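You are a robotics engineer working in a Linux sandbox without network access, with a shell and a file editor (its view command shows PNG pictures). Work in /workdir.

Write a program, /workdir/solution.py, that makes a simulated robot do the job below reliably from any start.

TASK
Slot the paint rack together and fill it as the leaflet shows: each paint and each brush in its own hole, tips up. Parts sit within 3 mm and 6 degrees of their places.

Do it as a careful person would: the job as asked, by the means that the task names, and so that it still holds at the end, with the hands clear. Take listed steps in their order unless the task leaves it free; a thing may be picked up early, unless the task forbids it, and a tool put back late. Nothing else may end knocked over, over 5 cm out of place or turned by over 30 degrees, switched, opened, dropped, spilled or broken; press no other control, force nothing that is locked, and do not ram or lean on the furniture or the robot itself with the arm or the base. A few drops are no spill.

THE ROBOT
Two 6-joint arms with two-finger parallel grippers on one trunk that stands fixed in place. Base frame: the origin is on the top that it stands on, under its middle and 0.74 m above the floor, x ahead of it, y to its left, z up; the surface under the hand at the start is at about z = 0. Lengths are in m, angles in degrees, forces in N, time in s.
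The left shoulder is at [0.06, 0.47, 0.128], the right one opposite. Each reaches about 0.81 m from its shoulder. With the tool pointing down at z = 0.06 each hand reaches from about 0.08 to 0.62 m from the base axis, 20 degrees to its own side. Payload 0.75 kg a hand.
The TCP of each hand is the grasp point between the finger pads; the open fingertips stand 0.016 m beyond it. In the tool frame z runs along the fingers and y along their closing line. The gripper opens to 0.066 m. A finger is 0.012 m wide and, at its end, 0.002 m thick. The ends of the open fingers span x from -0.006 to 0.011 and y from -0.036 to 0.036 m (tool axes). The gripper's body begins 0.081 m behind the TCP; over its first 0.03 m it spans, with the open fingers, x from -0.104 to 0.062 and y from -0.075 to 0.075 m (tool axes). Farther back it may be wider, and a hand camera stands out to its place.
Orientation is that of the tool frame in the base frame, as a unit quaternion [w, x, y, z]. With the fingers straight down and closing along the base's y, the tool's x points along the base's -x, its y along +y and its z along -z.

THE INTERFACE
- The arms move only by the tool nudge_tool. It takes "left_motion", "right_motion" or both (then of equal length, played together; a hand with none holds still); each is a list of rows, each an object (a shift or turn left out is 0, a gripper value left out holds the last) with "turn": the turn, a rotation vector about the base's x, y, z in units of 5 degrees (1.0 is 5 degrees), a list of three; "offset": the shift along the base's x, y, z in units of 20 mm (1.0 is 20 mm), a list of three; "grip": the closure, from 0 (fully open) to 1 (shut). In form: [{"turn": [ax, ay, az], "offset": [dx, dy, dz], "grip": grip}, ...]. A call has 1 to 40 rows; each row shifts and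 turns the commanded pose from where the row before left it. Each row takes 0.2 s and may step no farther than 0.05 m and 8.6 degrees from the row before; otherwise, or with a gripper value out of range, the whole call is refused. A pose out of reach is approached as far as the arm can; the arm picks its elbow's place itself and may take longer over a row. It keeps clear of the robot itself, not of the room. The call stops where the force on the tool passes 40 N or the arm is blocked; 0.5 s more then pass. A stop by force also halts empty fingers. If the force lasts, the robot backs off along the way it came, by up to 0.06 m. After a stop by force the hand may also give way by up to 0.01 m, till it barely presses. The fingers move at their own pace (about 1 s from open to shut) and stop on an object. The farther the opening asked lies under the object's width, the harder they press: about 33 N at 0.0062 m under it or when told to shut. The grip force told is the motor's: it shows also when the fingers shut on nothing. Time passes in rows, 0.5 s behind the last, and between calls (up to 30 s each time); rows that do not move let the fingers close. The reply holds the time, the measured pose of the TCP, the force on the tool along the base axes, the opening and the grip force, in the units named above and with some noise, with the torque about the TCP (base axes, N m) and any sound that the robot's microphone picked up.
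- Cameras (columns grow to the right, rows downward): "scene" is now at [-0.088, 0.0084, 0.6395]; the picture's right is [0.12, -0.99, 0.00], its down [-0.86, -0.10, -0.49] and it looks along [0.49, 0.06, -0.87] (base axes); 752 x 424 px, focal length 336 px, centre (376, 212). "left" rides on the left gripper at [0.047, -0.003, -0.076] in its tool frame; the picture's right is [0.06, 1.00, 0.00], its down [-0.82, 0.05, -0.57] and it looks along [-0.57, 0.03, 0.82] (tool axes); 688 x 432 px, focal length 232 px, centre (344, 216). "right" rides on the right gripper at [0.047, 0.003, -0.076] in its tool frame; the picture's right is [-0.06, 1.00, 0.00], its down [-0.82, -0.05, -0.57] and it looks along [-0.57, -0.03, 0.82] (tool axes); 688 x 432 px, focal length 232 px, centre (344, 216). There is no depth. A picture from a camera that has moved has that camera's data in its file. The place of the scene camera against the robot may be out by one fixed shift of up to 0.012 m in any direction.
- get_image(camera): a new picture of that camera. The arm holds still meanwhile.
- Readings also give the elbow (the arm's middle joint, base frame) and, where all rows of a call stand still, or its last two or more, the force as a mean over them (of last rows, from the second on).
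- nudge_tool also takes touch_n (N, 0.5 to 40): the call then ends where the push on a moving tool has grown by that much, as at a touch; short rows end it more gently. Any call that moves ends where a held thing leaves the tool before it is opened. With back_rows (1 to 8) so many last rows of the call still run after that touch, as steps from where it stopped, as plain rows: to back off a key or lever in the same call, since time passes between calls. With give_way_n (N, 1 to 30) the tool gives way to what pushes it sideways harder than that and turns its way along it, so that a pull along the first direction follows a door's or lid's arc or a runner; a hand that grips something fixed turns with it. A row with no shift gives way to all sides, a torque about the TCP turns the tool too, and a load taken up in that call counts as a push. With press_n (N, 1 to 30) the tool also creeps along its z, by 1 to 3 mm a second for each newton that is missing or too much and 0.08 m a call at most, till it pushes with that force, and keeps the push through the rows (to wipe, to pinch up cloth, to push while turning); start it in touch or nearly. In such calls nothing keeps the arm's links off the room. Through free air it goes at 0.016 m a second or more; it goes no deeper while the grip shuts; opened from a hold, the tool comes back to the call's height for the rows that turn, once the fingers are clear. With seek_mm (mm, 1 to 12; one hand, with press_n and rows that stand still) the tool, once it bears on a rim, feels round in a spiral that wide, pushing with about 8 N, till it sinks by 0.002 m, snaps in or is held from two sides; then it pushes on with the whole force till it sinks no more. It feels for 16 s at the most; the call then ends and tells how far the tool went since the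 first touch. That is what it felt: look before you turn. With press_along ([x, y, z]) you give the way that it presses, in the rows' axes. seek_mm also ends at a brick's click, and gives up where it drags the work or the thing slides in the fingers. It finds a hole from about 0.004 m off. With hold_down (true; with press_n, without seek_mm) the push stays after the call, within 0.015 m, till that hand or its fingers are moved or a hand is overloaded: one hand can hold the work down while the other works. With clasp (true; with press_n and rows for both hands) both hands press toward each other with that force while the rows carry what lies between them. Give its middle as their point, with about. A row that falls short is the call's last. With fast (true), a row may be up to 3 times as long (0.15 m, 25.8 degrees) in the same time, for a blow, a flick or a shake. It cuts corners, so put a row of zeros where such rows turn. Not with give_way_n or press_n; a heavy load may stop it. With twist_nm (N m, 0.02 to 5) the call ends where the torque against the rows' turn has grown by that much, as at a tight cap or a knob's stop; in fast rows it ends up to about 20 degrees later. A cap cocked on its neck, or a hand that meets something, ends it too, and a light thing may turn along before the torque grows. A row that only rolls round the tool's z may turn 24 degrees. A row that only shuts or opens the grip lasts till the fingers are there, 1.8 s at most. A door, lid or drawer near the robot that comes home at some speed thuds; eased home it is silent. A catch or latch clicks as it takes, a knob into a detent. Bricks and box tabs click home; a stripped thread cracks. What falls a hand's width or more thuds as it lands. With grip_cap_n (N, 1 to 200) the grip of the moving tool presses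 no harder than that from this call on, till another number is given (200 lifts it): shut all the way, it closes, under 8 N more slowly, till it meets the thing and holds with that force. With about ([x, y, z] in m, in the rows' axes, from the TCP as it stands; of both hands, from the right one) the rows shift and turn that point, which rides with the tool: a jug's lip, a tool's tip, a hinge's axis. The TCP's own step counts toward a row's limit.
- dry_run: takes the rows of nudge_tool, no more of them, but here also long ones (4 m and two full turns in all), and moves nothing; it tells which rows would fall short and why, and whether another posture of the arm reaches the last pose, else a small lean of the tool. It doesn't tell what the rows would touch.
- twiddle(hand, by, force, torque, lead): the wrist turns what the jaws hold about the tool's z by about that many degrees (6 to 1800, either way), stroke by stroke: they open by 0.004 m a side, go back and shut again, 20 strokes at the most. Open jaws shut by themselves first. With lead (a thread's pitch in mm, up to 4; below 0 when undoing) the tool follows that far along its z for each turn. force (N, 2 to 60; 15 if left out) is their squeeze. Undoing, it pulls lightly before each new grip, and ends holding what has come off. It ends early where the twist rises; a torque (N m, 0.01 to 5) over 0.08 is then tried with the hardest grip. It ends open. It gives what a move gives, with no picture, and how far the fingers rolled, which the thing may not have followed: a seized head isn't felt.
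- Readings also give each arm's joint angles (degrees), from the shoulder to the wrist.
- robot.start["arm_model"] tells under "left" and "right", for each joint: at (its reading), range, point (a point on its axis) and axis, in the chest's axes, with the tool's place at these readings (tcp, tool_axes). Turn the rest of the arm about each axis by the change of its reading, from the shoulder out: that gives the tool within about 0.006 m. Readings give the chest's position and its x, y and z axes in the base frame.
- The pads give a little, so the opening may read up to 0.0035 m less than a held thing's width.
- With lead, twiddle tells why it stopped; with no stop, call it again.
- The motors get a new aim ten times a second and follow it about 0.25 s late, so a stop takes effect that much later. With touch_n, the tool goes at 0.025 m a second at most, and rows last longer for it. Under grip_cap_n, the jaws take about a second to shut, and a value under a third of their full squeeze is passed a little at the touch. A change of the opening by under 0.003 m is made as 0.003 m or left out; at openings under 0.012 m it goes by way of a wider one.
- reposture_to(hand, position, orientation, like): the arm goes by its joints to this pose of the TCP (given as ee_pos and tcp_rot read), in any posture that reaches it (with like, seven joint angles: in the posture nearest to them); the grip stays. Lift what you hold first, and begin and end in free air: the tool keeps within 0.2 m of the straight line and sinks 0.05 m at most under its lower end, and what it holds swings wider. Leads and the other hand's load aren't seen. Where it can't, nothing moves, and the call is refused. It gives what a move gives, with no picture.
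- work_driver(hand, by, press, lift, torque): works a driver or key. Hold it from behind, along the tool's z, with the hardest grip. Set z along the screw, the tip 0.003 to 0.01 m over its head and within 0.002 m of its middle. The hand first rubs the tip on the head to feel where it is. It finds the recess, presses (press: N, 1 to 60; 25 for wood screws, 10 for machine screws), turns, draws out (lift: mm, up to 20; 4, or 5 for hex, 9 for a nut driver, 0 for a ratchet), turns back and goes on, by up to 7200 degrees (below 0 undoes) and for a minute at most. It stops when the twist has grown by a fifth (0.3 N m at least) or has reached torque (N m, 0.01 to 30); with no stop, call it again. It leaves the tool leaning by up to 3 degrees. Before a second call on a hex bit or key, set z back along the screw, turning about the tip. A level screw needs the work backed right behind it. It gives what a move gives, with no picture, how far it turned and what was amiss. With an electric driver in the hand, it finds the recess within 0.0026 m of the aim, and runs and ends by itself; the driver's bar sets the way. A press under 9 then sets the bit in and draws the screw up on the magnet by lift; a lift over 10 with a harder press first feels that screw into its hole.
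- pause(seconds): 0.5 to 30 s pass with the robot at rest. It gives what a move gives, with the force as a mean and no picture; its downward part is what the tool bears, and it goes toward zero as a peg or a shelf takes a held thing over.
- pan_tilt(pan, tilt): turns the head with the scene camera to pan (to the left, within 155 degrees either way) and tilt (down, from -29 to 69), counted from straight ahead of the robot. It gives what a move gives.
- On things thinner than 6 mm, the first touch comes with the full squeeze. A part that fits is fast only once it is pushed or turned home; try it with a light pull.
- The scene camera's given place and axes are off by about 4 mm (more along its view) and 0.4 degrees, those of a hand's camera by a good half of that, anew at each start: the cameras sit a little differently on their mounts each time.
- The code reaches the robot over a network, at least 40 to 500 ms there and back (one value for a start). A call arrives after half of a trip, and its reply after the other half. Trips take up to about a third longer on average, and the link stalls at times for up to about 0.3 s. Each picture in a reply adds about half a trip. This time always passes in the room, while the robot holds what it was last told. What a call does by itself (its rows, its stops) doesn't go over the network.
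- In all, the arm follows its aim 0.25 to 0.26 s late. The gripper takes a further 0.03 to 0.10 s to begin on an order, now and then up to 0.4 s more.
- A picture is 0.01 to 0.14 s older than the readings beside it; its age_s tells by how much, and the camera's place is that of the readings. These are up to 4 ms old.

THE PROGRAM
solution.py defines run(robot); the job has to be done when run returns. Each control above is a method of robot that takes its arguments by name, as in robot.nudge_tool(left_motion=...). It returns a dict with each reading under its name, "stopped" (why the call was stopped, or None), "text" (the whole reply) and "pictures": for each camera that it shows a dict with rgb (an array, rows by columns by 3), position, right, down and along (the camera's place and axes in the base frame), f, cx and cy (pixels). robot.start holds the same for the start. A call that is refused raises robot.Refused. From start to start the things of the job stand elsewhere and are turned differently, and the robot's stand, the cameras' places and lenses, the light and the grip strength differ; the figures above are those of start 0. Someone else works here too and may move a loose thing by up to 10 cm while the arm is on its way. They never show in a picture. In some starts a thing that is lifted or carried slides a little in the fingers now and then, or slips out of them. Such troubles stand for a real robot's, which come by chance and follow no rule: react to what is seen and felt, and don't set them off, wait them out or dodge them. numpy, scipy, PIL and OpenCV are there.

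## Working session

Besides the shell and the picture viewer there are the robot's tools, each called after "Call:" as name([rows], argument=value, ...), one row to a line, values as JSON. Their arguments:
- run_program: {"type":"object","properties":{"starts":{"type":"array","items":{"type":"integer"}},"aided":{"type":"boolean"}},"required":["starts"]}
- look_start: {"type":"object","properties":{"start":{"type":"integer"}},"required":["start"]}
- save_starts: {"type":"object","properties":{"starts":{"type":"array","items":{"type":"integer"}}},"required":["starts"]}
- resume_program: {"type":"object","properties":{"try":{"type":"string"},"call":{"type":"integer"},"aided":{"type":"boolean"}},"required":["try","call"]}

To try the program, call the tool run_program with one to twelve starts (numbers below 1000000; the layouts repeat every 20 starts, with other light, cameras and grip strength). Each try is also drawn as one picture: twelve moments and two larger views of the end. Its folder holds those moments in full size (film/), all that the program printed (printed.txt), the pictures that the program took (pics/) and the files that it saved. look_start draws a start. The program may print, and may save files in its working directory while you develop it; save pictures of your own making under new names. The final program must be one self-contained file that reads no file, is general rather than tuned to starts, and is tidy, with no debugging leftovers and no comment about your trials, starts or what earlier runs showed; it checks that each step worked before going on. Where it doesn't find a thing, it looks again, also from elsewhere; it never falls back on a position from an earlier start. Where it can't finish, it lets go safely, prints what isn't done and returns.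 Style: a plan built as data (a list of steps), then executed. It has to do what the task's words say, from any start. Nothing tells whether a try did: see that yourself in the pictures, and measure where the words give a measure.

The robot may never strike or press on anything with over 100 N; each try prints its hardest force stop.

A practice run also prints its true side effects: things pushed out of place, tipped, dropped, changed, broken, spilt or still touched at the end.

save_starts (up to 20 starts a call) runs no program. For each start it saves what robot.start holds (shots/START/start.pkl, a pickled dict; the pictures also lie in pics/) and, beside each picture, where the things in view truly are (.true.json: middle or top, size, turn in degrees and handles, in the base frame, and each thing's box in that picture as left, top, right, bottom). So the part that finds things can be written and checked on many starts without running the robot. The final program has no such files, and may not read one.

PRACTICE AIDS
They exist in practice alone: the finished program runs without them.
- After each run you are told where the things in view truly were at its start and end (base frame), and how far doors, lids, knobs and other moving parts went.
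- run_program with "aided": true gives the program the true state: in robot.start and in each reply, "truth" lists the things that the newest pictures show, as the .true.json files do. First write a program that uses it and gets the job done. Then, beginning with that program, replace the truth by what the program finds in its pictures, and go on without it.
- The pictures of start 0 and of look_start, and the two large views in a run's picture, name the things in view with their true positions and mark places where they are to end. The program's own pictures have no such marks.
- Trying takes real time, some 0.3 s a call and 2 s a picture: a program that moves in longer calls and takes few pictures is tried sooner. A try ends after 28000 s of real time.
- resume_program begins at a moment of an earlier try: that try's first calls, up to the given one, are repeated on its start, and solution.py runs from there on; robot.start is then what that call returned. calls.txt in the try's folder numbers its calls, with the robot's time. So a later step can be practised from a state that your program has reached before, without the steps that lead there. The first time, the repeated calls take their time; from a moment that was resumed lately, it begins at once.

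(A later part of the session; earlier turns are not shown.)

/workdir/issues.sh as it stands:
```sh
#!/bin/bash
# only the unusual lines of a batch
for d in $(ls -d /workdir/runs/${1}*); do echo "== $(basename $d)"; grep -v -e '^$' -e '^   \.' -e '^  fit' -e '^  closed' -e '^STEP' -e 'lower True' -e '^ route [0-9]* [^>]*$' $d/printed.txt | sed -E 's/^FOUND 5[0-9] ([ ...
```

```bash
cd /workdir; ./issues.sh 024 150 | grep -v -e 'slipped out' -e '^Not done' -e '^GONE' -e 'left the tool' | sed -E 's/ +/ /g'
```

```text
== 024_start40
FOUND 121 1 riser [ 20.5 -145.5 -0.2 0.2 -0. 60.6]0.99
 TRUE riser {(0.021, -0.143, 0.015): (61.0, 0)}
FOUND 185 6 riser [ 82.1 -179.4 30. -179.9 0.1 63.1]0.99; grey paint [ 119.8 -82.1 12.2 -178.4 90. -160.5]0.77
 TRUE riser {}
 TRUE grey {}
 route 185 r[35,0,14]w40l180>l[0,0,16]w40l0
DROP riser lift 198 [ 81. -179.9 84.4 -180. -0.2 63. ]
FOUND 250 2 riser [ 79.5 -178.6 30. -179.9 0.1 60.6]0.98
 TRUE riser {(0.08, -0.176, 0.015): (61.0, 180)}
 route 250 r[-35,0,14]w40l180>l[0,0,16]w40l0
 route 322 l[0,6,50]w6l20>r[0,-22,27]w6l45
DROP right lift 336 [ 314.1 209.1 59.2 -0.2 -0.1 -166.1]
FOUND 390 0 right side panel [ 314. 210.5 5.3 0.2 -0.1 -166.4]0.81
 TRUE side {(0.315, 0.213, 0.046): (-166.0, 0), (0.274, 0.203, 0.046): (-166.0, 0)}
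 route 390 l[0,6,50]w6l20>r[0,-22,27]w6l45
DROP left way 481 [ 271.3 132.9 61.2 -0.2 0. -126.4]
FOUND 538 8 left side panel NONE
 TRUE side {(0.273, -0.104, 0.043): (-87.0, 0), (0.271, 0.135, 0.041): (-127.0, 0)}
left side panel: the left side panel is nowhere to be seen
FOUND 589 7 left side panel NONE
 TRUE side {(0.273, -0.104, 0.043): (-87.0, 0), (0.271, 0.135, 0.041): (-127.0, 0)}
left side panel: the left side panel is nowhere to be seen
FOUND 636 5 left side panel NONE
 TRUE side {(0.273, -0.104, 0.043): (-87.0, 0), (0.271, 0.135, 0.041): (-127.0, 0)}
left side panel: the left side panel is nowhere to be seen
GAVE UP left side panel
END 639 1004 81
== 024_start41
FOUND 55 28 leaflet 0.99; base 1.00; holder 0.82; brush stand 0.99; back panel 0.85; riser 0.99; right side panel NONE; left side panel NONE; lower pl
FOUND 105 12 right side panel NONE; left side panel NONE
 2 TRUE side {(0.421, 0.308, 0.046): (155.0, 0), (0.383, 0.326, 0.046): (155.0, 0)}
DROP riser way 123 [ 228.3 -124.5 83.8 0.4 -0.1 -133. ]
 !! 124 ['heard: thud'] 0.066 0.0618
FOUND 178 14 riser [ 226.5 -121.9 -0.1 -0.1 0. 44.7]0.99; right side panel NONE; left side panel NONE
 TRUE riser {(0.229, -0.123, 0.015): (-135.0, 0)}
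 2 TRUE side {(0.421, 0.308, 0.046): (155.0, 0), (0.383, 0.326, 0.046): (155.0, 0)}
FOUND 276 15 right side panel NONE; left side panel NONE
 2 TRUE side {(0.421, 0.308, 0.046): (155.0, 0), (0.383, 0.326, 0.046): (155.0, 0)}
right side panel: the right side panel is nowhere to be seen
FOUND 329 15 right side panel NONE; left side panel NONE
 2 TRUE side {(0.421, 0.308, 0.046): (155.0, 0), (0.383, 0.326, 0.046): (155.0, 0)}
right side panel: the right side panel is nowhere to be seen
FOUND 382 16 right side panel NONE; left side panel NONE
 2 TRUE side {(0.421, 0.308, 0.046): (155.0, 0), (0.383, 0.326, 0.046): (155.0, 0)}
right side panel: the right side panel is nowhere to be seen
FOUND 435 17 right side panel NONE; left side panel NONE
 2 TRUE side {(0.421, 0.308, 0.046): (155.0, 0), (0.383, 0.326, 0.046): (155.0, 0)}
right side panel: the right side panel is nowhere to be seen
GAVE UP right side panel
END 438 767 141
== 024_start42
riser: the riser is not where it was
FOUND 117 2 riser [ -0.1 -223.3 0. 0.1 0.1 20.4]0.98
 TRUE riser {(-0.001, -0.224, 0.015): (20.0, 0)}
 lower False 321 29 [ 1.4 0.2 28.5 0.3 -0.2 -0.1] tips [ 1.6 -0.4 73.1] 0.0054
DROP lower way 422 [ 220.9 -152.7 108.5 -15.1 1.1 109.9]
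FOUND 479 3 lower plate [ 222.1 -120.6 13.4 1.7 1. 156.7]0.89
 TRUE lower {(0.221, -0.122, 0.017): (-23.0, 2)}
DROP upper way 554 [299.2 -69.6 175.8 -3.9 -2.9 96.7]
FOUND 612 7 upper plate [360.8 -30.1 0.5 -0.3 -0.1 69.9]0.97; green paint [ 392.6 -52.6 12.5 -179.1 90. -109.1]0.69
 TRUE upper {}
 TRUE green {}
DROP black lift 679 [340.2 138.1 53.8 0.2 0.1 0.2]
FOUND 737 5 black paint [338.3 139.8 12.3 -6.1 90. 130.7]0.84
 TRUE black {(0.309, 0.166, 0.012): (-133.0, 90)}
 route 737 l[0,0,30]w24l90>r[0,0,60]w17l15
DROP grey lift 833 [ 0.7 185.7 56.7 0.1 0. 0.2]
FOUND 891 4 grey paint [ 0.2 195.7 12.1 177.1 90. -92.4]0.59
 TRUE grey {(0.0, 0.234, 0.012): (0.0, 90)}
 route 891 l[0,0,30]w24l90>r[0,0,60]w17l15
DROP white lift 977 [349.5 34.4 53.3 0.3 0. 0.2]
FOUND 1032 2 white paint [349.1 33.4 0.8 -0.1 0. -0. ]0.90
 TRUE white {(0.348, 0.033, 0.04): (164.0, 0)}
DROP yellow lift 1098 [227.2 411.7 55.9 -0. 0.1 0.2]
FOUND 1155 2 yellow paint [227.4 412. 0.7 -0.1 -0. -0. ]0.87
 TRUE yellow {(0.226, 0.411, 0.04): (-37.0, 0)}
DROP brown lift 1218 [176.8 271.3 54.6 -0. -0.3 -0.2]
FOUND 1272 3 brown paint [ 182.9 274.6 12.7 -179.9 89.8 -154.1]0.92
 TRUE brown {(0.217, 0.291, 0.012): (-64.0, 90)}
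brown paint: the fingers did not close on it
DROP green lift 1377 [393.2 -51.7 61.2 21.8 89.6 92.1]
FOUND 1434 4 green paint [ 410.5 -66.6 12.3 -179.6 89.8 -105. ]0.70
 TRUE green {(0.42, -0.03, 0.012): (165.0, 90)}
 route 1434 l[0,0,30]w24l50>r[0,0,60]w17l30
green paint: the fingers did not close on it
 route 1463 _l[0,0,30]w24l50>l[0,0,60]w17l0
green paint: the fingers did not close on it
 route 1492 _l[0,0,30]w24l50>l[0,0,60]w17l0
DROP orange lift 1604 [ 438.4 -296.5 55.2 0. -0.5 -19. ]
FOUND 1662 0 orange brush [ 438.2 -294.1 -0. 3.3 -1.4 -19.5]0.83
 TRUE orange {(0.434, -0.299, 0.074): (-110.0, 3)}
DROP teal lift 1740 [ 453.6 -248.1 53.5 2.1 0.8 -19.4]
 !! 1772 ['heard: thud, thud'] 0.0655 0.0659
FOUND 1794 5 teal brush NONE
 TRUE teal {(0.364, -0.39, 0.223): (122.0, 4), (0.364, -0.39, 0.224): (119.0, 4), (0.292, -0.401, 0.005): (101.0, 88)}
teal brush: the teal brush is nowhere to be seen
FOUND 1847 2 teal brush [ 365.1 -388.3 3. 0. 88. -170.6]0.68
 TRUE teal {(0.292, -0.401, 0.005): (101.0, 88)}
 route 1847 r[0,0,56]w7l100>l[0,0,92]w10l15
END 1926 2700 159
== 024_start43
DROP riser over 76 [283.8 -25.9 63.4 -0. 0.2 86.8]
FOUND 127 8 riser NONE
 TRUE riser {(0.299, -0.025, 0.032): (87.0, 19)}
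riser: the riser is nowhere to be seen
FOUND 175 8 riser [434.5 270.9 20. 90. -0. 78.7]0.58
 TRUE riser {(0.299, -0.025, 0.032): (87.0, 19)}
 2 riser: no arm can bring it to its place
GAVE UP riser
END 185 307 46
== 024_start44
DROP back way 254 [353.2 2.2 156.4 16.1 15.7 177.4]
FOUND 312 24 back panel NONE; upper plate NONE
 TRUE back {(0.36, -0.059, 0.036): (-2.0, 89)}
 TRUE upper {(0.405, -0.089, 0.003): (-93.0, 0)}
back panel: the back panel is nowhere to be seen
FOUND 359 28 back panel NONE; upper plate NONE
 TRUE back {(0.36, -0.059, 0.036): (-2.0, 89)}
 TRUE upper {(0.405, -0.089, 0.003): (-93.0, 0)}
back panel: the back panel is nowhere to be seen
FOUND 409 28 back panel NONE; upper plate NONE
 TRUE back {(0.36, -0.059, 0.036): (-2.0, 89)}
 TRUE upper {(0.405, -0.089, 0.003): (-93.0, 0)}
back panel: the back panel is nowhere to be seen
GAVE UP back panel
END 412 681 118
== 024_start46
FOUND 55 26 leaflet NONE; base 0.92; holder 0.93; brush stand 0.96; back panel 0.82; riser 0.94; right side panel 0.74; left side panel 0.70; lower pl
FOUND 105 2 leaflet [519.9 72.3 0.1 -0.1 0.3 -90.3]0.94
 TRUE leaflet {}
DROP black way 469 [321.3 119.3 134.3 1.2 -3.6 -92.5]
FOUND 527 16 black paint [ 275. 133.4 12.2 -172.2 90. 4.7]0.82
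 TRUE black {(0.24, 0.131, 0.012): (-93.0, 90)}
DROP grey way 604 [ 439.1 161.2 195.9 12.8 -13.1 -107.9]
 !! 605 ['heard: thud'] 0.0383 0.066
FOUND 658 13 grey paint NONE
 TRUE grey {(0.482, 0.101, 0.012): (-147.0, 90)}
grey paint: the grey paint is nowhere to be seen
FOUND 712 10 grey paint NONE
 TRUE grey {(0.482, 0.101, 0.012): (-147.0, 90)}
grey paint: the grey paint is nowhere to be seen
FOUND 762 13 grey paint NONE
 TRUE grey {(0.482, 0.101, 0.012): (-147.0, 90)}
grey paint: the grey paint is nowhere to be seen
GAVE UP grey paint
DROP white way 784 [277.7 74.4 125. -5.4 -14.7 -86. ]
 !! 785 ['heard: thud'] 0.0383 0.066
FOUND 841 3 white paint [277.6 53. 13.3 178.3 90. 78.7]0.84
 TRUE white {(0.275, 0.01, 0.012): (170.0, 90)}
DROP yellow way 925 [306.4 45.9 65.9 -16.8 -11.5 -76.1]
FOUND 982 4 yellow paint [ 234.4 78.5 13.6 179.3 89.9 -101. ]0.74
 TRUE yellow {(0.245, 0.113, 0.012): (170.0, 90)}
DROP brown way 1059 [243.7 169.9 98.3 0. 0.3 -47.5]
 !! 1060 ['heard: thud'] 0.0383 0.066
FOUND 1118 4 brown paint [ 228.4 176.7 12.4 -179.8 89.9 -23.2]0.73
 TRUE brown {(0.197, 0.188, 0.012): (67.0, 90)}
DROP green way 1200 [ 189.7 29.7 54.2 -22.3 -4.1 -179.8]
FOUND 1258 4 green paint [ 194.8 23.2 12.5 -178.6 90. 177.9]0.72
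 TRUE green {(0.238, 0.017, 0.012): (86.0, 90)}
DROP orange way 1328 [ 527.4 -56.9 190.1 11.9 8.6 -117.9]
 !! 1329 ['heard: thud'] 0.0241 0.0317
FOUND 1385 4 orange brush [ 457.8 -73. 3.8 0.1 88.1 -117.5]0.70
 TRUE orange {(0.427, -0.144, 0.005): (158.0, 88)}
DROP teal way 1470 [ 414.7 -60.6 149.8 4.8 2.6 -125.7]
 !! 1471 ['heard: thud'] 0.066 0.0317
FOUND 1527 3 teal brush [ 411.8 -99.1 4.5 -0. 88. -150.2]0.67
 TRUE teal {(0.353, -0.14, 0.005): (-63.0, 88)}
teal brush: the fingers did not close on it
END 1625 2377 187
== 024_start49
 route 171 l[0,6,50]w6l40>r[0,30,52]w6l30
DROP black over 449 [333.6 -35.1 100. 0.2 -0.3 150.3]
FOUND 508 17 black paint NONE
 TRUE black {(0.332, -0.036, 0.082): (96.0, 0)}
black paint: the black paint is nowhere to be seen
FOUND 561 9 black paint NONE
 TRUE black {(0.332, -0.036, 0.082): (96.0, 0)}
black paint: the black paint is nowhere to be seen
FOUND 614 12 black paint NONE
 TRUE black {(0.332, -0.036, 0.082): (96.0, 0)}
black paint: the black paint is nowhere to be seen
GAVE UP black paint
DROP grey over 637 [324.2 3.9 98.5 0.3 -0.1 120.3]
FOUND 693 12 grey paint NONE
 TRUE grey {(0.32, 0.004, 0.082): (13.0, 0)}
grey paint: the grey paint is nowhere to be seen
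FOUND 746 11 grey paint NONE
 TRUE grey {(0.32, 0.004, 0.082): (13.0, 0)}
grey paint: the grey paint is nowhere to be seen
FOUND 800 14 grey paint NONE
 TRUE grey {(0.32, 0.004, 0.082): (13.0, 0)}
grey paint: the grey paint is nowhere to be seen
GAVE UP grey paint
DROP white over 824 [ 312.8 42.8 100.6 -0.4 -0.3 -134.4]
FOUND 886 6 white paint NONE
 TRUE white {(0.309, 0.042, 0.082): (-64.0, 0)}
white paint: the white paint is nowhere to be seen
FOUND 937 4 white paint NONE
 TRUE white {(0.309, 0.042, 0.082): (-64.0, 0)}
white paint: the white paint is nowhere to be seen
FOUND 988 6 white paint NONE
 TRUE white {(0.309, 0.042, 0.082): (-64.0, 0)}
white paint: the white paint is nowhere to be seen
GAVE UP white paint
DROP yellow over 1011 [300.6 82.2 96.8 0.4 0.6 -14.5]
FOUND 1067 2 yellow paint NONE
 TRUE yellow {(0.298, 0.081, 0.082): (-166.0, 0)}
yellow paint: the yellow paint is nowhere to be seen
FOUND 1120 2 yellow paint NONE
 TRUE yellow {(0.298, 0.081, 0.082): (-166.0, 0)}
yellow paint: the yellow paint is nowhere to be seen
FOUND 1170 2 yellow paint NONE
 TRUE yellow {(0.298, 0.081, 0.082): (-166.0, 0)}
yellow paint: the yellow paint is nowhere to be seen
GAVE UP yellow paint
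DROP brown over 1195 [372.6 17.7 63.1 0.1 -0.5 150.8]
FOUND 1251 2 brown paint NONE
 TRUE brown {(0.366, 0.016, 0.052): (-178.0, 0)}
brown paint: the brown paint is nowhere to be seen
FOUND 1301 3 brown paint NONE
 TRUE brown {(0.366, 0.016, 0.052): (-178.0, 0)}
brown paint: the brown paint is nowhere to be seen
FOUND 1351 3 brown paint NONE
 TRUE brown {(0.366, 0.016, 0.052): (-178.0, 0)}
brown paint: the brown paint is nowhere to be seen
GAVE UP brown paint
DROP green over 1380 [360.9 54.8 66.2 -0.1 -0.2 135.5]
FOUND 1439 3 green paint NONE
 TRUE green {(0.357, 0.055, 0.052): (-130.0, 0)}
green paint: the green paint is nowhere to be seen
FOUND 1492 2 green paint NONE
 TRUE green {(0.357, 0.055, 0.052): (-130.0, 0)}
green paint: the green paint is nowhere to be seen
FOUND 1546 2 green paint [361.9 41. 0.4 0. 0. 0. ]0.63
 TRUE green {(0.357, 0.055, 0.052): (-130.0, 0)}
green paint: the green paint is not where it was
GAVE UP green paint
FOUND 1604 3 green paint NONE
 TRUE green {(0.357, 0.055, 0.052): (-130.0, 0)}
DROP orange over 1619 [379.6 -21.5 68.1 -0. 0.5 15.7]
FOUND 1679 4 green paint NONE; orange brush NONE
 TRUE green {(0.357, 0.055, 0.052): (-130.0, 0)}
 TRUE orange {(0.38, -0.024, 0.078): (-73.0, 3)}
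orange brush: the orange brush is nowhere to be seen
FOUND 1731 4 green paint NONE; orange brush NONE
 TRUE green {(0.357, 0.055, 0.052): (-130.0, 0)}
 TRUE orange {(0.38, -0.024, 0.078): (-73.0, 3)}
orange brush: the orange brush is nowhere to be seen
FOUND 1783 3 green paint NONE; orange brush NONE
 TRUE green {(0.357, 0.055, 0.052): (-130.0, 0)}
 TRUE orange {(0.38, -0.024, 0.078): (-73.0, 3)}
orange brush: the orange brush is nowhere to be seen
GAVE UP orange brush
DROP teal over 1809 [346.9 93.6 63.7 0.3 0.7 30.6]
FOUND 1868 2 teal brush NONE
 TRUE teal {(0.348, 0.094, 0.078): (-60.0, 3)}
teal brush: the teal brush is nowhere to be seen
FOUND 1921 2 teal brush NONE
 TRUE teal {(0.348, 0.094, 0.078): (-60.0, 3)}
teal brush: the teal brush is nowhere to be seen
FOUND 1972 2 teal brush NONE
 TRUE teal {(0.348, 0.094, 0.078): (-60.0, 3)}
teal brush: the teal brush is nowhere to be seen
GAVE UP teal brush
END 1979 2816 245
== 024_start51
DROP left over 189 [246.8 -28.7 54.9 0.3 -0.3 83.2]
FOUND 251 6 left side panel NONE
 TRUE side {(0.27, 0.139, 0.043): (83.0, 0), (0.248, -0.031, 0.043): (83.0, 0)}
left side panel: the left side panel is nowhere to be seen
FOUND 301 8 left side panel NONE
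 TRUE side {(0.27, 0.139, 0.043): (83.0, 0), (0.248, -0.031, 0.043): (83.0, 0)}
left side panel: the left side panel is nowhere to be seen
FOUND 354 8 left side panel NONE
 TRUE side {(0.27, 0.139, 0.043): (83.0, 0), (0.248, -0.031, 0.043): (83.0, 0)}
left side panel: the left side panel is nowhere to be seen
GAVE UP left side panel
END 357 572 57
```

```bash
cd /workdir && ls && wc -l src/*.py
```

```text
brief.sh
build.py
dev
issues.sh
last.sh
pics
runs
seg.sh
shots
solution.py
src
start0
sub.py
survey.py
t1.py
t2.py
v
  119 src/00_head.py
  127 src/10_mat.py
  141 src/20_arm.py
  163 src/30_kit.py
  108 src/40_room.py
  259 src/50_fit.py
  148 src/60_find.py
  233 src/70_rig.py
  134 src/75_lookout.py
   77 src/80_grasp.py
  161 src/85_route.py
  279 src/90_work.py
   43 src/95_plan.py
 1992 total
```

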